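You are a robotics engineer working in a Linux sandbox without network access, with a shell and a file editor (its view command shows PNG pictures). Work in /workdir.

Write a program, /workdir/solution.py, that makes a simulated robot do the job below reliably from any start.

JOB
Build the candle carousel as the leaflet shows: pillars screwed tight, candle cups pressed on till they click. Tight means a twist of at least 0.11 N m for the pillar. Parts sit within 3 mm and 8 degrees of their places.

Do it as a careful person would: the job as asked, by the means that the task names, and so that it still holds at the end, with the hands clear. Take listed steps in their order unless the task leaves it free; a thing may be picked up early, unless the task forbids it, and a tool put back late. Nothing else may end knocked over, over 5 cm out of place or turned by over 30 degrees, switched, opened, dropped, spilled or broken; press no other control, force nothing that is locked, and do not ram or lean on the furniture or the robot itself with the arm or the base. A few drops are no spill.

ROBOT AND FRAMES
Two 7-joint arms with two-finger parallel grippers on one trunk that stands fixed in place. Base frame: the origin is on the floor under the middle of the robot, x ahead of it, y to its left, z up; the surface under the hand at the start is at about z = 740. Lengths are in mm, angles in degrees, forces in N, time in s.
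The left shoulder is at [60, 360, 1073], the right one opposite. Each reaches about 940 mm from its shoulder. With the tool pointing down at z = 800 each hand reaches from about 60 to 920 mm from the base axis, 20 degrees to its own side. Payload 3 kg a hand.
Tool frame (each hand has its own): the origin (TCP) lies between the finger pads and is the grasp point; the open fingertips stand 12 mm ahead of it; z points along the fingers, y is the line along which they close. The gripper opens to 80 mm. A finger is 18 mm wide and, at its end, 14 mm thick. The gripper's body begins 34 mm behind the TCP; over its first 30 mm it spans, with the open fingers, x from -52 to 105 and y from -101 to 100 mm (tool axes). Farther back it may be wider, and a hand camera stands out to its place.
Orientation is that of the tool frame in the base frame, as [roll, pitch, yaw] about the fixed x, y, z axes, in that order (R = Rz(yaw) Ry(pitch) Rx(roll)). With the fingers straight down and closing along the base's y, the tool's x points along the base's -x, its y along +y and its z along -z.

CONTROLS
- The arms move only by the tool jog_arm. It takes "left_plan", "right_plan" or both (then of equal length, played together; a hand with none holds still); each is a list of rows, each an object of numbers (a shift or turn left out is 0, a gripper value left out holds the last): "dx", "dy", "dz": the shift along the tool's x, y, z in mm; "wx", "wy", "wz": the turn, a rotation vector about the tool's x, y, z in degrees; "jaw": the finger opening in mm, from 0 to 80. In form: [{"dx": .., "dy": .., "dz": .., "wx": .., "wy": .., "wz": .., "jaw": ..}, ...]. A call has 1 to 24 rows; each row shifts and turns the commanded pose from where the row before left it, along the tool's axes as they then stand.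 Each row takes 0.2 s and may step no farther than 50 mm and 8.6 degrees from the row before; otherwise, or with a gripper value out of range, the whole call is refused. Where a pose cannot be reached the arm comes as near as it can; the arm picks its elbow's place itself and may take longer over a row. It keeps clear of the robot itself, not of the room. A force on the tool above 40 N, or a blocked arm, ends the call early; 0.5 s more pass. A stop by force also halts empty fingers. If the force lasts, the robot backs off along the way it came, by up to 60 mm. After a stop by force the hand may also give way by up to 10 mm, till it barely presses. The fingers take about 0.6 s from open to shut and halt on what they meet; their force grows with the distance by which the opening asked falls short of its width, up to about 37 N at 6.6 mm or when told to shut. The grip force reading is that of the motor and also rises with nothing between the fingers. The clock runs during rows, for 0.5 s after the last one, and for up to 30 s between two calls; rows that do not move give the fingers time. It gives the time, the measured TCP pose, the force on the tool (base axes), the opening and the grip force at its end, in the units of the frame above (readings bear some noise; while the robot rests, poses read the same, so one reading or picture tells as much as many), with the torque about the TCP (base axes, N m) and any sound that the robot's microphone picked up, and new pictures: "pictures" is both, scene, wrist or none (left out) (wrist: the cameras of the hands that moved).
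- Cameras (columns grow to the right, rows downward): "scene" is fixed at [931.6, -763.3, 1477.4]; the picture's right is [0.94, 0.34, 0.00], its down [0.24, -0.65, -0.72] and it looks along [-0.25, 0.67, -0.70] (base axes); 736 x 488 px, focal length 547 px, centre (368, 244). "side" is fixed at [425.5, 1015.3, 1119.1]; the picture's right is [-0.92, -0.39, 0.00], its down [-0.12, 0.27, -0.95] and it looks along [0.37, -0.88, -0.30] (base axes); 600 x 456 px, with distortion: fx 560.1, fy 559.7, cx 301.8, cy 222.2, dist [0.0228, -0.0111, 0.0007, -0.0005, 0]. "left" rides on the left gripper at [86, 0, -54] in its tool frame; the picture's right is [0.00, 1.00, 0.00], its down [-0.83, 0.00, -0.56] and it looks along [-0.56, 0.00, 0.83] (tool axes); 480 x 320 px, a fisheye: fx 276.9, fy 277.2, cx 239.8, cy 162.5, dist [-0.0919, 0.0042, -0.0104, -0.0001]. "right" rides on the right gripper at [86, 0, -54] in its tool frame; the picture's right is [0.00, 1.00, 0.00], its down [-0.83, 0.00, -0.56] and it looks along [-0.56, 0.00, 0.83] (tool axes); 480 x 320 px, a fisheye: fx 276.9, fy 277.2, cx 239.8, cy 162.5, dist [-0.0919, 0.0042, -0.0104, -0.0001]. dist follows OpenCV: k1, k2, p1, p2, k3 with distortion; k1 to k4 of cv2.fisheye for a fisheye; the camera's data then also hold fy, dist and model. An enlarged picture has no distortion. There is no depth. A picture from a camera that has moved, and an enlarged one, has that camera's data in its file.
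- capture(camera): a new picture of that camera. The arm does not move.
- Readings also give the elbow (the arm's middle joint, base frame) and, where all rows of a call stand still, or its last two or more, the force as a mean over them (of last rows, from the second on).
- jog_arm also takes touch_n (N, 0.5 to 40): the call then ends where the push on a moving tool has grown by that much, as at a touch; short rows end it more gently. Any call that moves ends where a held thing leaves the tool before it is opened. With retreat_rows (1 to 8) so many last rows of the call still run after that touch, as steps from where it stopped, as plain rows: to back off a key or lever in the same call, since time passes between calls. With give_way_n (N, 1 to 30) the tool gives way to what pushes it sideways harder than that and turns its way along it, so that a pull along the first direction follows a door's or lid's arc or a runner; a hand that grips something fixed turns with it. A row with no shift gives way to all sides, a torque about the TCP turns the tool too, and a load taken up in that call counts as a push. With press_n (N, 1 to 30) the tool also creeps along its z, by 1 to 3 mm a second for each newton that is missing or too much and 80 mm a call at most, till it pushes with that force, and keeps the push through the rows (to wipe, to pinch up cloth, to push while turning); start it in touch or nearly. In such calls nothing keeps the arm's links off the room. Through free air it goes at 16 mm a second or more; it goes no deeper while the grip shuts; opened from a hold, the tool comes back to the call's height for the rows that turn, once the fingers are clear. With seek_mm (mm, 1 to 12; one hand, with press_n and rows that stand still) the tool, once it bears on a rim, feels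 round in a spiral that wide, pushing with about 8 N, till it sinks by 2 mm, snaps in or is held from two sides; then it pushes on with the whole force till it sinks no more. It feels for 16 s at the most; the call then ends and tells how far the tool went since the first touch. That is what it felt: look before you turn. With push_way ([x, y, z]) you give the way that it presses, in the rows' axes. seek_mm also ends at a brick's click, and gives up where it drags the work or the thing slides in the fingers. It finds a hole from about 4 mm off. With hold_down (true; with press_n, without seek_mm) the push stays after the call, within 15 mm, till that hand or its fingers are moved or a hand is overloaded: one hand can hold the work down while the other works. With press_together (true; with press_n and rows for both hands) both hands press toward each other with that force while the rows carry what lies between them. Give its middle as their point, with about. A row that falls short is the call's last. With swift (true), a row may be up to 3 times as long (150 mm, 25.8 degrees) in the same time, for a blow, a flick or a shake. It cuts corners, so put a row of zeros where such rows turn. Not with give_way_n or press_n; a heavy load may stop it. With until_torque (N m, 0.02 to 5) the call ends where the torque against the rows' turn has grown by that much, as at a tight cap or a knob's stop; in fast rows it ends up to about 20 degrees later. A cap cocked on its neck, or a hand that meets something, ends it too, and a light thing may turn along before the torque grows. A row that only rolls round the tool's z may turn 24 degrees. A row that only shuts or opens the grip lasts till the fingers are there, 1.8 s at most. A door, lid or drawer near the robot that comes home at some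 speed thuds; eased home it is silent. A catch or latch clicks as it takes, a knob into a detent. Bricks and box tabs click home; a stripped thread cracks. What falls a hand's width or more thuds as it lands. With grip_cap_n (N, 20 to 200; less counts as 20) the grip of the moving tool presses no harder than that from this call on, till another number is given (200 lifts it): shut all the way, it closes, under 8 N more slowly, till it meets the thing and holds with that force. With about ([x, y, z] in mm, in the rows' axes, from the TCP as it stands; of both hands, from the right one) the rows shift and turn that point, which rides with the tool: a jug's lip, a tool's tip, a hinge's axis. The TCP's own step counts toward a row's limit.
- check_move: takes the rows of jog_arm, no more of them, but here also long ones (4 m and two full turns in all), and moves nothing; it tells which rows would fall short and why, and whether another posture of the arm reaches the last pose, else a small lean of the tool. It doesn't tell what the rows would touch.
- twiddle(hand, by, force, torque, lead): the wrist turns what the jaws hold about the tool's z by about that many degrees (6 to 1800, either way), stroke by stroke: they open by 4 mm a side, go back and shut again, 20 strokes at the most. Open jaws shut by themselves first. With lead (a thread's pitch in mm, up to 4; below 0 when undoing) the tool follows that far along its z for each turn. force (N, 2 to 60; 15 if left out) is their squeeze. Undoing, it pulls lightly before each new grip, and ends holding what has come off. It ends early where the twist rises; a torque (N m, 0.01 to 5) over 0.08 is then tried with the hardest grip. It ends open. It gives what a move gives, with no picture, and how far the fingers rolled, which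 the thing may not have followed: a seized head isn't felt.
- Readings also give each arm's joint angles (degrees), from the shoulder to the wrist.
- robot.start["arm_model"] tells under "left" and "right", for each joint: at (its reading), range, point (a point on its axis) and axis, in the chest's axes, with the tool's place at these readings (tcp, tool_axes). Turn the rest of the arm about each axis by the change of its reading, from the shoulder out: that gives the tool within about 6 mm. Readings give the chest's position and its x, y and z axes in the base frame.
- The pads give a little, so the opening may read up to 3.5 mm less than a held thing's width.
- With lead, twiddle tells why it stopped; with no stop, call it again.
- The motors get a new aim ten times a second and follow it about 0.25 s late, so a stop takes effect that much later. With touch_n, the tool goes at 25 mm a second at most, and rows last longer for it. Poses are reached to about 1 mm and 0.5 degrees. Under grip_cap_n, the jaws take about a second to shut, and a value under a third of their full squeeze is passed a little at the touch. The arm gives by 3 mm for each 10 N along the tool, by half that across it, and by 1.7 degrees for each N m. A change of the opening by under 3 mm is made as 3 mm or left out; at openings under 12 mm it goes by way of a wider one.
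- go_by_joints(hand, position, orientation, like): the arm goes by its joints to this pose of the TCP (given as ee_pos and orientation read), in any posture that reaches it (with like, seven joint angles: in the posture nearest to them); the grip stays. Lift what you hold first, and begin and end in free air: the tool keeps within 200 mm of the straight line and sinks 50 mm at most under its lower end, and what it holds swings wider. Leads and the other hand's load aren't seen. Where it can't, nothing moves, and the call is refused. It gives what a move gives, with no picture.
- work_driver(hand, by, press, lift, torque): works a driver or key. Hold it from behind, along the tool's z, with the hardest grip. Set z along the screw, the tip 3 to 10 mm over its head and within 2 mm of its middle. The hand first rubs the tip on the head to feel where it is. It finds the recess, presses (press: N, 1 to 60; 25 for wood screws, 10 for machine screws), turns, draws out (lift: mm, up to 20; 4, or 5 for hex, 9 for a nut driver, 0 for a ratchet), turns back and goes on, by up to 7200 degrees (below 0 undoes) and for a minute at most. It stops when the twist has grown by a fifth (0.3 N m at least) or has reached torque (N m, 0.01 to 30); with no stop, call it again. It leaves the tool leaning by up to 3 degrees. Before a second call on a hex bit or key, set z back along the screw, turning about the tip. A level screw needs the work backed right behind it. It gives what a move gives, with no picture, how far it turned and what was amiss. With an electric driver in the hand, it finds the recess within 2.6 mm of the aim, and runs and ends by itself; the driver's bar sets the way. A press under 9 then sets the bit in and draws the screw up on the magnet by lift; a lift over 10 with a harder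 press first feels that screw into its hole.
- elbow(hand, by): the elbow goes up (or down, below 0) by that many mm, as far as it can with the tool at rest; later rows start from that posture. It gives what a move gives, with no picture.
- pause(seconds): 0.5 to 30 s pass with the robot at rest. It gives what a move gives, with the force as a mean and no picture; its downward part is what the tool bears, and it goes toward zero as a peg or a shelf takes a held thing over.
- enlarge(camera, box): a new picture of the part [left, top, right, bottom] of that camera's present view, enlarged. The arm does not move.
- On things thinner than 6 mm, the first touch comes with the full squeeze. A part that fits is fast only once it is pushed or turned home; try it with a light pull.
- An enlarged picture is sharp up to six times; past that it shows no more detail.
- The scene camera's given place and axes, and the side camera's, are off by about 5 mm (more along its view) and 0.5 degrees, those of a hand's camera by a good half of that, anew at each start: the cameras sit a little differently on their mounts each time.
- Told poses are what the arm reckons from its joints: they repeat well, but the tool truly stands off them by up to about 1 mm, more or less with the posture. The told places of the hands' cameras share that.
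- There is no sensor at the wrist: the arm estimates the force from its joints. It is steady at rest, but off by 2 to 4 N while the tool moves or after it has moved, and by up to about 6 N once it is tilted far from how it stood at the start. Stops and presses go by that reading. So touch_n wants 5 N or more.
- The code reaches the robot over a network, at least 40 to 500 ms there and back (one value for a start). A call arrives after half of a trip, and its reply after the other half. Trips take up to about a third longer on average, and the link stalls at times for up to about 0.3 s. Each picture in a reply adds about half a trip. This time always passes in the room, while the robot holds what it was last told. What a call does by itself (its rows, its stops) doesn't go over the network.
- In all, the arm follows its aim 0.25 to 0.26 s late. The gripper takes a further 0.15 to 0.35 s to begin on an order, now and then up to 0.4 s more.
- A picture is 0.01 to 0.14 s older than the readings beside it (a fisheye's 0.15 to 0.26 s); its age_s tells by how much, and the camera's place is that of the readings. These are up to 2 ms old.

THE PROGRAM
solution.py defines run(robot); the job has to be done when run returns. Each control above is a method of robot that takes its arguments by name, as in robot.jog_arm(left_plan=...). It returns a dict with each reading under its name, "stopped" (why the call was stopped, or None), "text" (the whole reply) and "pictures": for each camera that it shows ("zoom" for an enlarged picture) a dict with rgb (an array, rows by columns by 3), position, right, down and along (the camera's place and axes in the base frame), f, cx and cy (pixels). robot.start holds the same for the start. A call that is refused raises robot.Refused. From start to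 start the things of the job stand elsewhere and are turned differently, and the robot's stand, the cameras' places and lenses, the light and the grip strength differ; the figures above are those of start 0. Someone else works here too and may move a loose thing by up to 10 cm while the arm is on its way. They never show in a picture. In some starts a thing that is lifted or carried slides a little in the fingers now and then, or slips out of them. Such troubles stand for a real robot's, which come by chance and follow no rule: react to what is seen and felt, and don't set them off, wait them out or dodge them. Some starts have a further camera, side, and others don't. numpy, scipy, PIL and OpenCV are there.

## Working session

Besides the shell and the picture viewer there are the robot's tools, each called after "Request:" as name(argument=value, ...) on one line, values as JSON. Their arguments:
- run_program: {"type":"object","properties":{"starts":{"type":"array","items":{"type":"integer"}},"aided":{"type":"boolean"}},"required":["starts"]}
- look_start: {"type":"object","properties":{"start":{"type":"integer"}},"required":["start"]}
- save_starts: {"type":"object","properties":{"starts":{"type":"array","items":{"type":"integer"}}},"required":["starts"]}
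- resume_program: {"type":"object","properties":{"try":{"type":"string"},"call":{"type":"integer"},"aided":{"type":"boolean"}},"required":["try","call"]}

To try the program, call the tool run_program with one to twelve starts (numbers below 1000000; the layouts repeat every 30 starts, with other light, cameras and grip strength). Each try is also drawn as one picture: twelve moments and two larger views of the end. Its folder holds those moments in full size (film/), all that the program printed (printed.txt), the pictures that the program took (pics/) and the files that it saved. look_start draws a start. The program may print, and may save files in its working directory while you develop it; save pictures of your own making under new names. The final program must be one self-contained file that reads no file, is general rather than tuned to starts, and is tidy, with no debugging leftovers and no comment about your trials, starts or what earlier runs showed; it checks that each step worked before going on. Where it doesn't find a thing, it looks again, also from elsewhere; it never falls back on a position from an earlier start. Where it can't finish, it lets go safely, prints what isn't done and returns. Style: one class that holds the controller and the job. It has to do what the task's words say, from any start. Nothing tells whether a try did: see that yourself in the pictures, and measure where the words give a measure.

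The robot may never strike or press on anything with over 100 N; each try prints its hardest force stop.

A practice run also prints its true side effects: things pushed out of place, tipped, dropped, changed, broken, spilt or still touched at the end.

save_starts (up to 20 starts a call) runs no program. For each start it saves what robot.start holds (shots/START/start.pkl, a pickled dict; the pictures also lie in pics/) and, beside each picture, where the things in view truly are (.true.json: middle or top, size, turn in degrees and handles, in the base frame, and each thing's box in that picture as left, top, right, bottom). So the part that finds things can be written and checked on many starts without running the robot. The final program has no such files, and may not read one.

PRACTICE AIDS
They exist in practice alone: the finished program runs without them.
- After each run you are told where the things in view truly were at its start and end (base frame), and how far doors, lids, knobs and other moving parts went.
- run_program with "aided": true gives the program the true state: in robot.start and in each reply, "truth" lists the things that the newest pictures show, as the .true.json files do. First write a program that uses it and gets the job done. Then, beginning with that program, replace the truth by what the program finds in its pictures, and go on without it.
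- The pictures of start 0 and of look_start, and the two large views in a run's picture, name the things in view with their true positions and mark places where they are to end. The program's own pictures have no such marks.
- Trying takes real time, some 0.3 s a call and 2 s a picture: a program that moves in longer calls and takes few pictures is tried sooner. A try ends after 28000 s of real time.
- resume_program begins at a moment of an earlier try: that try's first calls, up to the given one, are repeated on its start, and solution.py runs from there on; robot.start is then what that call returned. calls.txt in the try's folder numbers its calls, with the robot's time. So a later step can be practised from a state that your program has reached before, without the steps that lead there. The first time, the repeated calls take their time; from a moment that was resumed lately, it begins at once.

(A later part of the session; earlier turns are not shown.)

```bash
cd /workdir; wc -l src/*; cat src/0_head.py src/1_vision.py
```

```text
  249 src/0_head.py
  322 src/1_vision.py
   96 src/2_motion.py
  256 src/3_move.py
  583 src/4_job.py
  105 src/9_dev.py
 1611 total
"""Builds the candle carousel in the order of its leaflet.

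Lengths are in mm, angles in degrees, poses are 4 x 4 matrices in the base frame.
Every part is a set of convex solids with its origin under the middle of its foot.
The same solids serve to find a part by its colours, to measure it by its edges
and to keep the hands clear of it.
"""
from contextlib import suppress
from functools import lru_cache
from itertools import count, product
from types import SimpleNamespace

import cv2
import numpy as np
from scipy.ndimage import maximum_filter1d
from scipy.spatial import ConvexHull
from scipy.spatial.transform import Rotation


def shift(x=0.0, y=0.0, z=0.0):
    pose = np.eye(4)
    pose[:3, 3] = x, y, z
    return pose


def turn(x=0.0, y=0.0, z=0.0):
    pose = np.eye(4)
    pose[:3, :3] = Rotation.from_rotvec([x, y, z], degrees=True).as_matrix()
    return pose


def polar(radius, angle, z=0.0):
    return shift(radius * np.cos(np.radians(angle)), radius * np.sin(np.radians(angle)), z)


def pointing(azimuth, tilt=0.0):
    """A hand whose camera is on the side of the azimuth, with its fingers tilted toward that side."""
    return turn(z=azimuth) @ turn(y=-tilt) @ turn(x=180)


def carry(pose, points):
    return np.asarray(points) @ pose[:3, :3].T + pose[:3, 3]


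def heading(pose):
    return np.degrees(np.arctan2(pose[1, 0], pose[0, 0]))


def lean(pose):
    return np.degrees(np.arccos(np.clip(pose[2, 2], -1, 1)))


def wrap(angle, period=360):
    return (angle + period / 2) % period - period / 2


def lathe(*profile, at=np.eye(4)):
    """Corners of a round solid from (radius, height) pairs."""
    angles = np.linspace(0, 2 * np.pi, 64 if profile[0][0] > 30 else 24, endpoint=False)
    grow = 1 + (np.pi / len(angles)) ** 2 / 6
    return carry(at, [(grow * r * np.cos(a), grow * r * np.sin(a), z) for r, z in profile for a in angles])


def mouth(radius, z, at=np.eye(4)):
    """The rim of a hole, as a thin disc."""
    return lathe((radius, z - 0.3), (radius, z), at=at)


def prism(half_width, *side):
    """Corners of a solid from its (x, z) side view."""
    return np.array([(x, y, z) for x, z in side for y in (-half_width, half_width)], float)


def box(xs, ys, zs):
    return np.array(list(product(xs, ys, zs)), float)


STUDS = [polar(70, a, 20) for a in (0, 180)]
PEGS = [polar(88, a, 20) for a in (45, 135, 315, 225)]
RINGS = {'tree': polar(34, 150, 6), 'house': polar(34, 30, 6), 'dog': polar(34, 270, 6)}
HOLDERS = [shift(x, 0, 8) for x in (-112, -70, -28, 14)]
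SPIKES = [shift(x, 0, 8) for x in (62, 112)]
FOOT = ('pale', lathe((11, 0), (11, 8)))
BLADE = carry(shift(z=15) @ turn(x=31), [(x, s * y, z) for x, y in ((14, 4.5), (78, 17), (85, 9))
                                         for s in (-1, 1) for z in (-1, 1)])
SOLIDS = {
    'base': [('brown', lathe((110, 0), (110, 17), (107, 20))), ('brass', lathe((12, 20), (12, 24))),
             ('steel', lathe((4, 24), (4, 40), (2, 43)))]
            + [('steel', lathe((3, 0), (3, 12), at=p)) for p in STUDS]
            + [('brass', lathe((3, 0), (3, 6.2), (2, 7.4), at=p)) for p in PEGS],
    'pillar': [('pale', lathe((11, 0), (11, 15), (7.5, 20))),
               ('pale', lathe((7.5, 20), (9.5, 30), (9.5, 105), (7, 113))),
               ('pale', lathe((7, 113), (11, 119), (11, 125))), ('pale', lathe((4, 125), (4, 140), (2, 143)))],
    'platter': [('white', lathe((50, 0), (50, 6))), ('pale', lathe((9, 6), (9, 31), (4, 38))),
                ('brass', lathe((4, 38), (4, 170)))]
               + [('white', s) for p in RINGS.values() for s in (lathe((15, 0), (15, 6), at=p), mouth(13.4, 6, p))],
    'ring': [('white', lathe((15, 0), (15, 6))), ('white', mouth(13.4, 6))],
    'tree': [FOOT, ('green', lathe((12, 11), (7, 23.5))), ('green', lathe((11, 23.5), (6, 36))),
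             ('green', lathe((9, 36), (0.7, 52)))],
    'house': [FOOT, ('red', prism(9, (-10, 8), (10, 8), (10, 31), (0, 41.3), (-10, 31))),
              ('white', prism(10.6, (-12.8, 30), (-11.5, 28.7), (0, 41), (0, 43))),
              ('white', prism(10.6, (12.8, 30), (11.5, 28.7), (0, 41), (0, 43))),
              ('black', prism(9.3, (-5, 8.5), (5, 8.5), (5, 20), (0, 24), (-5, 20)))],
    'dog': [FOOT, ('brown', prism(7, (-10, 8), (9, 8), (8, 33.5), (-1.5, 33.5), (-11, 16))),
            ('brown', prism(7, (-2, 34), (9, 33.5), (15, 37), (15, 41.5), (8.4, 47), (-2, 47))),
            ('red', box((-2, 9), (-7.4, 7.4), (30.5, 33.5))), ('black', box((-1.7, 4), (-8.2, 8.2), (34.4, 46.2)))],
    'cup': [('brass', lathe((11, 0), (11, 7.3))), ('brass', lathe((11, 7.3), (15, 9.4), (15, 11.4))),
            ('brass', lathe((10.5, 11.4), (10.5, 28))), ('brass', mouth(8.2, 28))],
    'candle': [('red', lathe((6.5, 0), (6.5, 70), (2, 76))), ('white', lathe((0.6, 76), (0.6, 83)))],
    'beam': [('brown', box((-85, 85), (-11, 11), (0, 12))), ('brown', mouth(5.25, 12))]
            + [('brown', mouth(4.75, 12, shift(x))) for x in (-70, 70)],
    'fan': [('pale', lathe((15, 0), (15, 25), (8, 29))), ('red', lathe((8, 29), (8, 47), (5, 50)))]
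           + [('pale', carry(turn(z=a), BLADE)) for a in range(0, 360, 45)],
    'rack': [('pale', box((-134, 134), (-24, 24), (0, 8)))] + [('pale', lathe((2.3, 0), (2.3, 12), at=p)) for p in SPIKES]
            + [('pale', s) for p in HOLDERS for s in (lathe((12, 0), (12, 18), at=p), mouth(7.5, 18, p))],
    'leaflet': [('white', prism(212, (0, 0), (148, 260), (149, 259), (1, 0))), ('white', box((2, 190), (-212, 212), (0, 1)))],
    'pad': [('black', np.r_[box((-8.8, 8.8), (0, 9.5), (-5.5, 9.7)), box((-6, 6), (0, 9.5), (12,))])],
    'finger': [('steel', box((-8.8, 8.8), (9.8, 14), (-5.5, 12))),
               ('steel', np.r_[box((-8.5, 8.5), (7.6, 14), (-5.6,)), box((-11, 11), (14, 26), (-23, -36))])],
    'palm': [('white', np.r_[box((-21, 21), (-100, 100), (-34,)), box((-32, 32), (-100, 100), (-100, -75))])],
    'wrist': [('black', box((-52, -30), (-15, 15), (-85, -43))),
              ('black', carry(shift(93, 0, -66) @ turn(y=-34), box((-14, 14), (-14, 14), (-14, 14)))),
              ('black', prism(10, (28, -101), (28, -84), (82, -63), (88, -82))),
              ('white', lathe((46, -195), (46, -100))), ('black', box((-30, 30), (-104, 104), (-145, -85)))],
}
# Each colour is a stretch in (log red/green, log blue/green, log brightness) against the table's, and its scatter.
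COLOURS = {
    'table': ((0, 0, 0.15), (0, -0.03, -0.7), (0.06, 0.08, 0.3)),
    'white': ((0.23, 0.15, 0.8), (0.23, 0.12, 0.1), (0.06, 0.07, 0.3)),
    'pale': ((0.32, -0.03, 0.5), (0.45, -0.35, -0.2), (0.05, 0.08, 0.3)),
    'brown': ((0.45, 0.05, 0.05), (0.8, -0.55, -1.0), (0.08, 0.1, 0.4)),
    'brass': ((0.35, -0.6, 0), (0.75, -2.2, -1.5), (0.15, 0.18, 0.8)),
    'green': ((-0.3, -0.35, -0.6), (-0.62, -0.58, -0.9), (0.1, 0.15, 0.6)),
    'red': ((1.05, -0.1, -0.4), (1.7, -0.1, -1.0), (0.13, 0.25, 0.6)),
}
OTHER, HIDDEN = len(COLOURS), len(COLOURS) + 1
KINDS = ('leaflet', 'base', 'platter', 'fan', 'rack', 'beam', 'cup', 'cup', 'cup', 'cup', 'tree', 'house', 'dog')
# The turns at which a part is looked for, and the turn after which its outline repeats.
TURNS = dict(leaflet=range(-42, 43, 6), fan=range(0, 45, 5), rack=range(0, 360, 5), beam=range(0, 180, 6),
             house=(0, 60, 120), dog=range(0, 360, 60))
PERIODS = dict(base=180, platter=120, fan=45, house=180, dog=360)
# The ways to hold each part: (height, azimuth, tilt, offset toward the azimuth). The rough ones only serve to set
# it down somewhere handier. SAME_AFTER gives the turn that makes no difference to a part that isn't round.
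SQUARE = [(25, a, t, 0) for t in (0, -15, -30, -36, 15, 30) for a in range(0, 360, 90)]
GRASPS = {
    'base': [(38, 0, t, 0) for t in (0, -10, -20, -30)],
    'pillar': [(117, 0, t, 0) for t in (0, -10, -20)],
    'platter': [(148, 0, 0, 0)] + [(152, 0, t, 0) for t in (-10, -20)],
    'tree': [(24, 0, t, 0) for t in (0, -15, -30, -36)],
    'house': [way for way in SQUARE if way[1] < 180],
    'dog': SQUARE,
    'cup': [(24.5, 0, 0, 0)] + [(26.5, 0, t, 0) for t in (-10, -20, -30, 15, 30)],
    'candle': [(55, 0, t, 0) for t in (0, -10)] + [(58, 0, t, 0) for t in (-20, -30, 15, 30)],
    'beam': [(14, 0, 0, x) for x in (-36, 36)],
    'fan': [(43, 0, 0, 0)] + [(44.5, 0, t, 0) for t in (-10, -20)],
}
STRETCHED = [(25, 0, t, 0) for t in (20, 33, 43)] + [(26, 0, 43, x) for x in (-5, -9)]
ASKEW = [(h, a, t, x) for h, _, t, x in [(25, 0, 0, 0), *STRETCHED] for a in range(0, 360, 15)]
ROUGH = dict(tree=STRETCHED, cup=[(27.5, 0, 43, x) for x in (0, -5, -9)], dog=ASKEW,
             house=[way for way in ASKEW if way[1] < 180],
             fan=[(45, 0, -32, 2), (45, 0, 33, -2), (46, 0, 43, -4), (46, 0, 43, -8)], candle=[(62, 0, -42, 2)],
             pillar=[(121, 0, -35, 0)], platter=[(158, 0, -35, 0)], beam=[(15.5, 0, t, 0) for t in (0, 20, 35)])
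SAME_AFTER = dict(beam=180, house=180, dog=360)
# Where along its axis a part that has fallen over is taken.
WAISTS = dict(pillar=118, candle=58, tree=23, house=23, dog=23, cup=19, platter=100)
# How deep each part goes into or over its seat, how high it may stop and still have entered, and how wide it is held.
DEPTHS = dict(pillar=12, platter=19, tree=6, house=6, dog=6, cup=8, candle=18, beam=49, fan=18)
ENTERED = dict(pillar=7, platter=6, tree=3, house=3, dog=3, cup=5, candle=6, beam=4, fan=6)
WIDTHS = dict(base=8, pillar=22, platter=8, tree=24, house=26, dog=22, cup=24, candle=13, beam=22, fan=16)
# Shifts, toward the hand's camera and across, for one try after another at a seat.
PECKS = ((0, 0), (-1.3, 0), (1.3, 0), (-2.6, 0), (0, 1.2), (0, -1.2), (2.6, 0))
TIGHT = 0.115
HANDS = dict(left=1, right=-1)
NOWHERE = shift(x=-1000)
MARGINS = (1.5, 3, 4.5, 7.5, 12)
CELL, CORNER, EXTENT = 1.5, np.array([390.0, -825.0]), (1100, 580)


@lru_cache(None)
def shape(kind):
    """Faces and edges of a part's solids, points along the edges, and coloured points within."""
    planes, firsts, edges, sides, dots, inner = [], [], [], [], [], []
    hulls = [ConvexHull(corners) for _, corners in SOLIDS[kind]]
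    random = np.random.default_rng(0)
    for (colour, corners), hull in zip(SOLIDS[kind], hulls):
        first_edge = len(edges)
        firsts.append(sum(map(len, planes)))
        planes.append(np.unique(hull.equations.round(4), axis=0))
        for face, others in enumerate(hull.neighbors):
            for k, other in enumerate(others):
                if other > face and hull.equations[face, :3] @ hull.equations[other, :3] < 0.9999:
                    edges.append(corners[np.delete(hull.simplices[face], k)])
                    sides.append(hull.equations[[face, other]])
        dots.append(np.concatenate([np.linspace(a, b, 2 + int(np.linalg.norm(b - a) / 4)) for a, b in edges[first_edge:]]))
        if colour in COLOURS:
            number = int(150 * hull.area / sum(h.area for h in hulls))
            mixed = random.beta(0.5, 0.5, (number, 1))
            points = mixed * random.choice(dots[-1], number) + (1 - mixed) * random.choice(dots[-1], number)
            inner += [(colour, p) for p in 0.85 * points + 0.15 * corners.mean(0)]
    corners, sides = np.concatenate([c for _, c in SOLIDS[kind]]), np.array(sides)
    middle = (corners.min(0) + corners.max(0)) / 2
    if kind in ('house', 'dog', 'tree', 'cup'):
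        inner += [('table', p) for p in lathe((28, 0), (32, 0))]
    return SimpleNamespace(planes=np.concatenate(planes), firsts=firsts, edges=np.array(edges), sides=sides,
                           sharp=(sides[:, 0, :3] * sides[:, 1, :3]).sum(1) < 0.88, corners=corners,
                           dots=dots, inner=inner,
                           middle=middle, radius=np.linalg.norm(corners - middle, axis=1).max())


@lru_cache(None)
def skin(kind):
    """Points about 5 mm apart all over a part's surface."""
    points = list(shape(kind).dots)
    for _, corners in SOLIDS[kind]:
        planes = ConvexHull(corners).equations
        grid = box(*(np.arange(low, high, 5) for low, high in zip(corners.min(0), corners.max(0))))
        gaps = grid @ planes[:, :3].T + planes[:, 3]
        points.append((grid - planes[gaps.argmax(1), :3] * gaps.max(1)[:, None])[abs(gaps.max(1) + 2.5) < 2.6])
    points = np.concatenate(points)
    return points[np.unique((points / 4).round(), axis=0, return_index=True)[1]]


def resting(kind, attitude):
    """The pose in which a part, turned like this, rests on z = 0 with its middle over the origin."""
    form = shape(kind)
    return shift(*-carry(attitude, form.middle)[:2], -carry(attitude, form.corners)[:, 2].min()) @ attitude


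def fallen_poses(kind):
    """The ways in which a part comes to rest when it has fallen over, each in all its turns."""
    centre = np.mean([point for colour, point in shape(kind).inner if colour != 'table'], 0)
    for face in range(0, 360, 90 if kind in SAME_AFTER else 360):
        lying = min((resting(kind, turn(y=slant) @ turn(z=face)) for slant in range(84, 108)),
                    key=lambda pose: carry(pose, centre)[2])
        yield [turn(z=angle) @ lying for angle in range(0, 360, 6 if shape(kind).radius > 35 else 15)]
    if kind == 'cup':
        yield [resting(kind, turn(y=180))]


def corners_of(item):
    return carry(item.pose, shape(item.kind).corners)


def new_part(kind, pose, holder=None, serials=count()):
    """A thing in the room. Its holder is the part that it stands in or on, if that isn't the table."""
    return SimpleNamespace(serial=next(serials), kind=kind, pose=pose, holder=holder,
                           fast=False, doubtful=False, shaken=False)


class Carousel:
    """The controller and the job. A step that goes wrong raises RuntimeError, and is tried again after a new look."""

    def __init__(self, robot):
        self.robot, self.reading = robot, dict(robot.start)
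        self.arms, self.chest = robot.start['arm_model'], shift(*robot.start['chest position'])
        self.lenses = {hand: robot.start['pictures'][hand] for hand in HANDS}
        self.aims = {hand: self.tool(hand) for hand in HANDS}
        self.mounts = {hand: np.linalg.inv(self.tool(hand)) @ self.camera_pose(self.lenses[hand]) for hand in HANDS}
        self.corrections = {hand: np.eye(4) for hand in HANDS}
        self.greens, self.surveys = {}, 0
        self.table, self.inland, self.site = 740, None, None
        self.active, self.held, self.grasp, self.origin = None, None, None, None
        self.opened, self.bare_tint = 80, 0.0
        self.parts = [new_part(kind, NOWHERE) for kind in KINDS]
        rack = self.the('rack')
        self.parts += [new_part(kind, rack.pose @ slot, rack)
                       for kind, slots in (('pillar', SPIKES), ('candle', HOLDERS)) for slot in slots]

    def the(self, kind):
        return next(item for item in self.parts if item.kind == kind)

    def stack(self, item):
        """The part and all that stands on it."""
< truncated lines 282-323 >
...re, screens=list(screens),
            rgb=rgb, slopes=(gx, gy), grain=tensor / (np.linalg.norm(tensor, axis=2, keepdims=True) + 0.05 ** 2))

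    @staticmethod
    def project(view, points):
        local = (points - view.camera[:3, 3]) @ view.camera[:3, :3]
        return view.centre + view.focal * local[..., :2] / np.maximum(local[..., 2:], 1)

    @staticmethod
    def in_frame(view, pixels, margin=3):
        return ((pixels > margin) & (pixels < np.array(view.rgb.shape[1::-1]) - 1 - margin)).all(-1)

    @staticmethod
    def sample(image, pixels):
        pixels = np.asarray(pixels, np.float32)
        return cv2.remap(image, pixels[..., 0], pixels[..., 1], cv2.INTER_LINEAR)

    @staticmethod
    def entries(item, eye, points):
        """For each point and each solid of the part: how far along the way from the eye it is entered, if at all."""
        form, inverse = shape(item.kind), np.linalg.inv(item.pose)
        start, end = (np.float32(carry(inverse, p) @ form.planes[:, :3].T + form.planes[:, 3] + 0.12) for p in (eye, points))
        cut = start / np.where(np.abs(start - end) < 1e-6, 1e-6, start - end)
        enter = np.maximum.reduceat(np.where(start > 0, np.where(end > 0, 2, cut), 0), form.firsts, 1)
        leave = np.minimum.reduceat(np.where((start <= 0) & (end > 0), cut, 1), form.firsts, 1)
        return np.where(enter < leave, enter, np.inf)

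    def in_sight(self, view, points, screens):
        """Which points the camera sees past the given parts."""
        seen = np.ones(len(points), bool)
        eye = view.camera[:3, 3]
        rays = points - eye
        for screen in screens:
            form = shape(screen.kind)
            middle = carry(screen.pose, form.middle) - eye
            nearest = rays * np.clip(rays @ middle / (rays * rays).sum(1), 0, 1)[:, None]
            near = np.flatnonzero(seen & (np.linalg.norm(nearest - middle, axis=1) < form.radius))
            if len(near):
                seen[near] = np.isinf(self.entries(screen, eye, points[near])).all(1)
        return seen

    def outline(self, view, parts, screens):
        """Points a few pixels apart on the parts' visible edges, with the edges' normals in the picture."""
        edges = []
        for item in parts:
            form = shape(item.kind)
            eye = carry(np.linalg.inv(item.pose), view.camera[:3, 3])
            facing = (form.sides[..., :3] @ eye + form.sides[..., 3] > 0).sum(1)
            edges.append(carry(item.pose, form.edges[(facing == 1) | (facing == 2) & form.sharp]))
        edges = np.concatenate(edges)
        ends = self.project(view, edges)
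        along = ends[:, 1] - ends[:, 0]
        lengths = np.minimum(np.linalg.norm(along, axis=1), 1500) + 1e-6
        reach = np.cumsum(lengths)
        marks = np.arange(1, reach[-1], np.clip(reach[-1] / 500, 2, 5))
        k = np.searchsorted(reach, marks)
        points = edges[k, 1] + (edges[k, 0] - edges[k, 1]) * ((reach[k] - marks) / lengths[k])[:, None]
        normals = along[k, ::-1] * (1, -1) / (np.linalg.norm(along[k], axis=1, keepdims=True) + 1e-9)
        keep = np.flatnonzero(self.in_frame(view, self.project(view, points)))
        keep = keep[self.in_sight(view, points[keep], [*parts, *screens, *view.screens])]
        return points[keep], normals[keep]

    def traces(self, views, parts, screens, frame, spread, focus):
        """For each view the outline's pixels and normals, how the pixels follow each freedom, and their weights.

        Edges that run in a rare direction weigh more, so that a long part's sides don't outvote its ends.
        """
        result = []
        for view in views:
            points, normals = self.outline(view, parts, screens)
            if focus:
                wanted = focus(carry(np.linalg.inv(parts[0].pose), points))
                points, normals = points[wanted], normals[wanted]
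            if len(points) > 8:
                pixels = self.project(view, points)
                nudged = [carry(self.displacement(frame, step), points) for step in np.diag(spread) * 0.01]
                follow = np.stack([(self.project(view, p) - pixels) * 100 for p in nudged], -1)
                weights = ((normals @ normals[::4].T) ** 8 + 0.02).mean(1) ** -0.6
                result.append((view, pixels, normals, follow, weights / weights.mean()))
        return result

    @staticmethod
    def displacement(frame, step):
        return frame @ shift(*step[:3]) @ turn(*step[3:]) @ np.linalg.inv(frame)

    def search_edges(self, traces, tries):
        """The step, in units of the spread, that lays the outlines best on the pictures' edges."""
        random = np.random.default_rng(0)
        sweep = max(np.sqrt((follow ** 2).sum((1, 2)).mean()) for *_, follow, _ in traces)
        best, width = np.zeros((1, 6)), 1.0
        while True:
            steps = best[random.integers(len(best), size=tries)] + random.uniform(-width, width, (tries, 6))
            steps[:len(best)] = best
            scores = np.zeros(tries)
            for view, pixels, normals, follow, weights in traces:
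                few = slice(None, None, 1 + len(pixels) // 300)
                grain = cv2.GaussianBlur(view.grain, (0, 0), max(0.8, sweep * width / 14))
                found = self.sample(grain, pixels[few] + np.einsum('nij,sj->sni', follow[few], steps, optimize=True))
                doubled = np.column_stack([normals[:, 0] ** 2 - normals[:, 1] ** 2, 2 * normals.prod(1)]) * weights[:, None]
                scores += found.reshape(tries, -1) @ doubled[few].ravel().astype(np.float32) * few.step
            best = steps[np.argsort(-scores)[:12]]
            if sweep * width < 12:
                return best[0]
            width, tries = width / 3, max(tries // 2, 200)

    def nearest_edges(self, view, pixels, normals, width):
        """How far along its normal each pixel lies from an edge of the picture, and how clear that edge is."""
        offsets = np.arange(-3 * width - 1, 3 * width + 1.1, 0.5)
        line = pixels[:, None] + offsets[:, None] * normals[:, None]
        gx, gy = (self.sample(slope, line) for slope in view.slopes)
        nx, ny = normals.T[..., None, None]
        across, along = (np.linalg.norm(g, axis=2) for g in (gx * nx + gy * ny, gx * ny - gy * nx))
        before, here, after = across[:, :-2], across[:, 1:-1], across[:, 2:]
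        clear = np.maximum(here - 1.5 * along[:, 1:-1], 0) * ((here >= before) & (here > after))
        clear = clear ** 2 / (clear ** 2 + 0.03 ** 2)
        k = (np.arange(len(pixels)), np.argmax(clear * np.exp(-0.5 * (offsets[1:-1] / width / 1.5) ** 2), 1))
        peak = 0.25 * (after[k] - before[k]) / np.maximum(2 * here[k] - before[k] - after[k], 1e-6)
        return offsets[1:-1][k[1]] + np.clip(peak, -0.5, 0.5), clear[k]

    def fit(self, parts, views, spread, screens, frame, tries=1500, focus=None):
        """Moves the parts as one till their outline lies on the pictures' edges.

        The spread gives the shifts and turns, in the frame's axes, by which they may be off. The focus tells which
        points, in the first part's frame, count. Returns the share of the outline that found an edge.
        """
        spread, origins = np.array(spread, float), [item.pose for item in parts]
        step, support = np.zeros(6), 0.0
        for widths in ((), (3, 2.5, 2), (1.5, 1.2, 1.2)):
            traces = self.traces(views, parts, screens, frame, spread, focus)
            if not traces:
                return 0.0
            change = self.search_edges(traces, tries) if tries and not widths else np.zeros(6)
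            for width in widths:
                matrix, vector, found = 4 * np.eye(6), -4 * (step + change), []
                for view, pixels, normals, follow, weights in traces:
                    gaps, clear = self.nearest_edges(view, pixels + follow @ change, normals, width)
                    found.append(weights * clear / (1 + (gaps / width) ** 2) ** 2)
                    rows = np.einsum('ni,nij->nj', normals, follow)
                    matrix += 0.3 * (rows.T * found[-1]) @ rows
                    vector += 0.3 * (rows.T * found[-1]) @ gaps
                change += np.linalg.solve(matrix, vector)
                support = np.concatenate(found).mean()
            step += change * (spread > 0)
            for item, origin in zip(parts, origins):
                item.pose = self.displacement(frame, step * spread) @ origin
        return support

    @staticmethod
    def hand_parts(tool, opening):
        """The two pads, the two fingers and the palm."""
        sides = [tool @ turn(z=a) @ shift(y=opening / 2) for a in (0, 180)]
        return [new_part(kind, side) for kind in ('pad', 'finger') for side in sides] + [new_part('palm', tool)]

    # ------------------------------------------------------------------ finding by colours

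    @staticmethod
    def table_colour(view):
        red, green, blue = np.moveaxis(view.rgb, 2, 0)
        return np.median(view.rgb[(green > 1.04 * red) & (green > 1.08 * blue)], 0)

    def silhouette(self, view, parts, grow=0):
        """The pixels that the parts cover."""
        mask = np.zeros(view.rgb.shape[:2], np.uint8)
        for item in parts:
            for dots in shape(item.kind).dots:
                points = carry(item.pose, dots)
                points = points[(points - view.camera[:3, 3]) @ view.camera[:3, 2] > 10]
                if len(points):
                    cv2.fillConvexPoly(mask, cv2.convexHull(self.project(view, points).round().astype(np.int32)), 1)
        return cv2.dilate(mask, np.ones((2 * grow + 1,) * 2, np.uint8)) > 0

    def label(self, view, green):
        """Gives each pixel of the view its colour's number."""
        logs = np.log(cv2.GaussianBlur(view.rgb, (0, 0), 0.7) + 4) - np.log(green + 4)
        tint = np.dstack([logs[..., 0] - logs[..., 1], logs[..., 2] - logs[..., 1], logs.mean(2)])
        gaps = []
        for first, last, scatter in COLOURS.values():
            offset, stretch = (tint - first) / scatter, np.subtract(last, first) / scatter
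            along = np.clip(offset @ stretch / (stretch @ stretch), 0, 1)
            gaps.append(np.linalg.norm(offset - along[..., None] * stretch, axis=2))
        view.labels = np.argmin([*gaps, np.full_like(gaps[0], 3.2)], 0).astype(np.uint8)
        view.labels[self.silhouette(view, view.screens, 3) | (view.rgb.max(2) < 4)] = HIDDEN
        return view

    @staticmethod
    def merits(kind, colour):
        """What a pixel of each colour counts where this colour of the part is expected."""
        names = list(COLOURS)
        merit = np.full(HIDDEN + 1, -0.3, np.float32)
        merit[[names.index(c) for c, _ in SOLIDS[kind] if c in names]] = 0.4
        if colour == 'red':
            merit[names.index('brown')] = 0.6
        merit[[0, names.index(colour) if colour in names else OTHER, HIDDEN]] = -1, 1, 0
        return np.float32([0.1] + [-1] * OTHER + [0]) if colour == 'table' else merit

    def likeness(self, item, views, screens):
        """How well the pictures bear the part's colours where it is thought to be: -1 to 1, and 0 if unseen."""
        points = carry(item.pose, [point for colour, point in shape(item.kind).inner if colour != 'table'])
        merits = np.array([self.merits(item.kind, colour) for colour, _ in SOLIDS[item.kind]])
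        total, number = 0.0, 0.25 * len(points)
        for view in views:
            seen = points[self.in_frame(view, self.project(view, points)) & self.in_sight(view, points, screens)]
            found = view.labels[tuple(self.project(view, seen).round().astype(int).T[::-1])]
            total += merits[self.entries(item, view.camera[:3, 3], seen).argmin(1), found].sum()
            number += (found != HIDDEN).sum()
        return total / number

    @staticmethod
    def plan_view(view, labels, z):
        """A view's labels laid on the plane at height z, on every second cell of the table's map."""
        cells = np.array([[0, 2 * CELL, CORNER[0]], [2 * CELL, 0, CORNER[1]], [0, 0, z]])
        cells[:, 2] -= view.camera[:3, 3]
        lens = np.array([[view.focal, 0, view.centre[0]], [0, view.focal, view.centre[1]], [0, 0, 1]])
        return cv2.warpPerspective(labels, lens @ view.camera[:3, :3].T @ cells, (EXTENT[0] // 2, EXTENT[1] // 2),
                                   flags=cv2.WARP_INVERSE_MAP | cv2.INTER_NEAREST, borderValue=HIDDEN)

    def find_table(self, views):
        """Maps how far each spot lies within the table's edge, and hides what the views show beyond it."""
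        green = np.any([self.plan_view(view, view.labels, self.table) == 0 for view in views], 0)
        green = cv2.morphologyEx(np.uint8(green), cv2.MORPH_OPEN, np.ones((9, 9), np.uint8))
        top = np.zeros_like(green)
        cv2.fillConvexPoly(top, cv2.convexHull(cv2.findNonZero(green)), 1)
        self.inland = cv2.distanceTransform(top, cv2.DIST_L2, 5) * 2 * CELL
        cells = np.argwhere(self.inland > 8)
        points = np.c_[CORNER + 2 * CELL * cells, np.full(len(cells), self.table)]
        for view in views:
            mask = np.zeros_like(view.labels)
            cv2.fillConvexPoly(mask, cv2.convexHull(self.project(view, points).astype(np.int32)), 1)
            view.labels[mask == 0] = HIDDEN

    def search(self, stack, poses, views, known, region):
        """Slides a stack in each of these poses over a region; returns the pose in which its colours fit best."""
        marks = [(item.kind, colour, carry(np.linalg.inv(stack[0].pose) @ item.pose, point))
                 for item in stack for colour, point in shape(item.kind).inner][::1 + len(stack) // 2]
        labels = [np.where(self.silhouette(view, known, 2), HIDDEN, view.labels) for view in views]

        @lru_cache(None)
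        def evidence(kind, colour, level):
            merit = np.resize(np.int16(self.merits(kind, colour) * 10), 256)
            table = np.dstack([merit, np.int16(merit != 0) * 10])
            layers = sum(cv2.LUT(cv2.merge([self.plan_view(view, seen, level)] * 2), table)
                         for view, seen in zip(views, labels))
            return np.pad(layers, ((100, 100), (100, 100), (0, 0)))

        best, (rows, columns) = (-1, None), self.inland.shape
        for pose in poses:
            sums = np.zeros((rows, columns, 2), np.int16)
            for kind, colour, point in marks:
                x, y, z = carry(pose, point)
                i, j = 100 + round(x / 2 / CELL), 100 + round(y / 2 / CELL)
                sums += evidence(kind, colour, 4 * round(z / 4))[i:i + rows, j:j + columns]
            scores = sums[..., 0] / (sums[..., 1] + np.float32(6 * len(marks))) * region
            scores = cv2.GaussianBlur(scores, (0, 0), 0.8)
            if scores.max() > best[0]:
                spot = CORNER + 2 * CELL * np.array(np.unravel_index(scores.argmax(), scores.shape))
                best = scores.max(), shift(*spot) @ pose
        return best[1]
```

```bash
cd /workdir; cat src/2_motion.py
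```

```text
    # ------------------------------------------------------------------ reach and room

    def chain(self, hand, joints):
        """The tool's poses at these joint angles, and a point and the axis of each joint."""
        model = self.arms[hand]
        frames, points, axes = np.tile(self.chest, (len(joints), 1, 1)), [], []
        for angles, point, axis in zip((joints - model['at']).T, np.array(model['point']), np.array(model['axis'])):
            points.append(frames[:, :3, :3] @ point + frames[:, :3, 3])
            axes.append(frames[:, :3, :3] @ axis)
            step = np.tile(np.eye(4), (len(joints), 1, 1))
            step[:, :3, :3] = Rotation.from_rotvec(np.outer(angles, axis), degrees=True).as_matrix()
            step[:, :3, 3] = point - step[:, :3, :3] @ point
            frames = frames @ step
        home = shift(*model['tcp'])
        home[:3, :3] = np.transpose(model['tool_axes'])
        return frames @ home, np.stack(points, 1), np.stack(axes, 1)

    def postures(self, hand, tools):
        """Joint angles with the elbow up for these tool poses, and how many degrees they keep from a limit."""
        joints, free = np.tile([0.0, 25, 0, 90, 0, 65, 0], (len(tools), 1)), [0, 1, 3, 4, 5]
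        for _ in range(14):
            reached, points, axes = self.chain(hand, joints)
            error = np.c_[(tools - reached)[:, :3, 3], 200 * (tools - reached)[:, :3, 2]]
            slopes = np.concatenate([np.cross(axes, reached[:, None, :3, 3] - points),
                                     np.cross(axes, 200 * reached[:, None, :3, 2])], 2)[:, free]
            step = np.linalg.solve(slopes @ slopes.transpose(0, 2, 1) + 100 * np.eye(5), slopes @ error[..., None])[..., 0]
            joints[:, free] += np.degrees(step) / np.maximum(1, abs(step).max(1, keepdims=True) / 0.4)
        sine = (np.cross(reached[:, :3, 0], tools[:, :3, 0]) * axes[:, 6]).sum(1)
        roll = np.degrees(np.arctan2(sine, (reached[:, :3, 0] * tools[:, :3, 0]).sum(1)))
        low, high = np.array(self.arms[hand]['range']).T
        middle = (low[6] + high[6]) / 2
        joints[:, 6] = middle + wrap(roll - middle)
        low[3:6], high[4] = (28, -100, 0), 100
        spare = np.minimum(joints - low, high - joints).min(1)
        return joints, np.where(np.linalg.norm(error, axis=1) < 2, spare, -90)

    def relief(self, parts, margins=MARGINS):
        """Maps of the heights above which the parts are cleared by each of the margins, and by the forearm."""
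        slices = []
        for item in parts:
            for dots in shape(item.kind).dots:
                points = carry(item.pose, dots)
                cells = ((points[:, :2] - CORNER) / CELL).round().astype(np.int32)[:, ::-1]
                top = points[:, 2].max()
                slices += [(z, cv2.convexHull(cells[points[:, 2] > z - 8]))
                           for z in np.arange(top, points[:, 2].min(), -4)]
        heights = np.zeros(EXTENT[::-1], np.int16)
        for z, corners in sorted(slices, key=lambda piece: piece[0]):
            cv2.fillConvexPoly(heights, corners, round(z))
        maps, kernels = [], [cv2.getStructuringElement(form, (3, 3)) for form in (cv2.MORPH_RECT, cv2.MORPH_CROSS)]
        for step in range(1, 37):
            heights = cv2.dilate(heights, kernels[step % 5 not in (1, 4)])
            if step * CELL in (*margins, 54):
                maps.append(np.maximum(heights + round(0.8 * step * CELL), round(self.table + 0.1 * step * CELL)))
        return maps

    @staticmethod
    def rise(maps, points):
        """How far each set of points (sets, xyz, points) must rise to be above each map."""
        rows, columns = (np.clip((points[:, k] - np.float32(CORNER[k])) / CELL + 0.5, 0, EXTENT[1 - k] - 1).astype(np.int32)
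                         for k in (0, 1))
        cells = rows * EXTENT[0] + columns
        return np.array([(heights.take(cells) - points[:, 2]).max(1) for heights in maps])

    def lifts_needed(self, hand, tools, joints, body, maps):
        """For each margin, how far each tool pose must rise for the arm and the given points of the hand to be clear."""
        _, points, axes = self.chain(hand, joints)
        elbow, wrist = points[:, 3], points[:, 5] - (0, 0, 12)
        links = [wrist + (elbow - wrist) * share + axes[:, 5] * side for share in (0, 0.15, 0.3) for side in (-70, 0, 70)]
        points = np.float32(tools[:, :3]) @ np.float32(np.c_[body, np.ones(len(body))].T)
        return np.maximum(self.rise(maps[-1:], np.stack(links, 2)), self.rise(maps[:-1], points))

    def hand_body(self, opening):
        pieces = [carry(item.pose, skin(item.kind)) for item in self.hand_parts(np.eye(4), opening)]
        return np.concatenate([*pieces, skin('wrist')])

    def ease(self, hand, tools, opening, maps, least=2.5):
        """How comfortably the hand comes down to each pose: by its clearance and reach, and 0 if under the least."""
        flat = tools.reshape(-1, 4, 4)
        joints, spare = self.postures(hand, np.concatenate([flat, shift(z=110) @ flat]))
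        joints, spare = joints[:len(flat)], spare.reshape(2, -1).min(0)
        result, near = np.zeros(len(flat)), (spare > 3) & (flat[:, 2, 2] < -0.48)
        if near.any():
            clear = self.lifts_needed(hand, flat[near], joints[near], self.hand_body(opening), maps) < 0
            result[near] = np.minimum(np.array((0, *MARGINS))[clear.sum(0)], spare[near] / 2.5)
            result[near] *= 1 - abs(joints[near, 6] + 45) / 2000
        return (result * (result > least)).reshape(tools.shape[:-2])

    @staticmethod
    @lru_cache(None)
    def grasps(kind):
        """Tool poses in the part's frame: a row for each way to hold it, a column for each like turn of it."""
        return np.array([[turn(z=angle) @ polar(offset, azimuth, z) @ pointing(azimuth, tilt)
                          for angle in range(0, 360, SAME_AFTER.get(kind, 15))]
                         for z, azimuth, tilt, offset in GRASPS[kind] + ROUGH.get(kind, [])])
```

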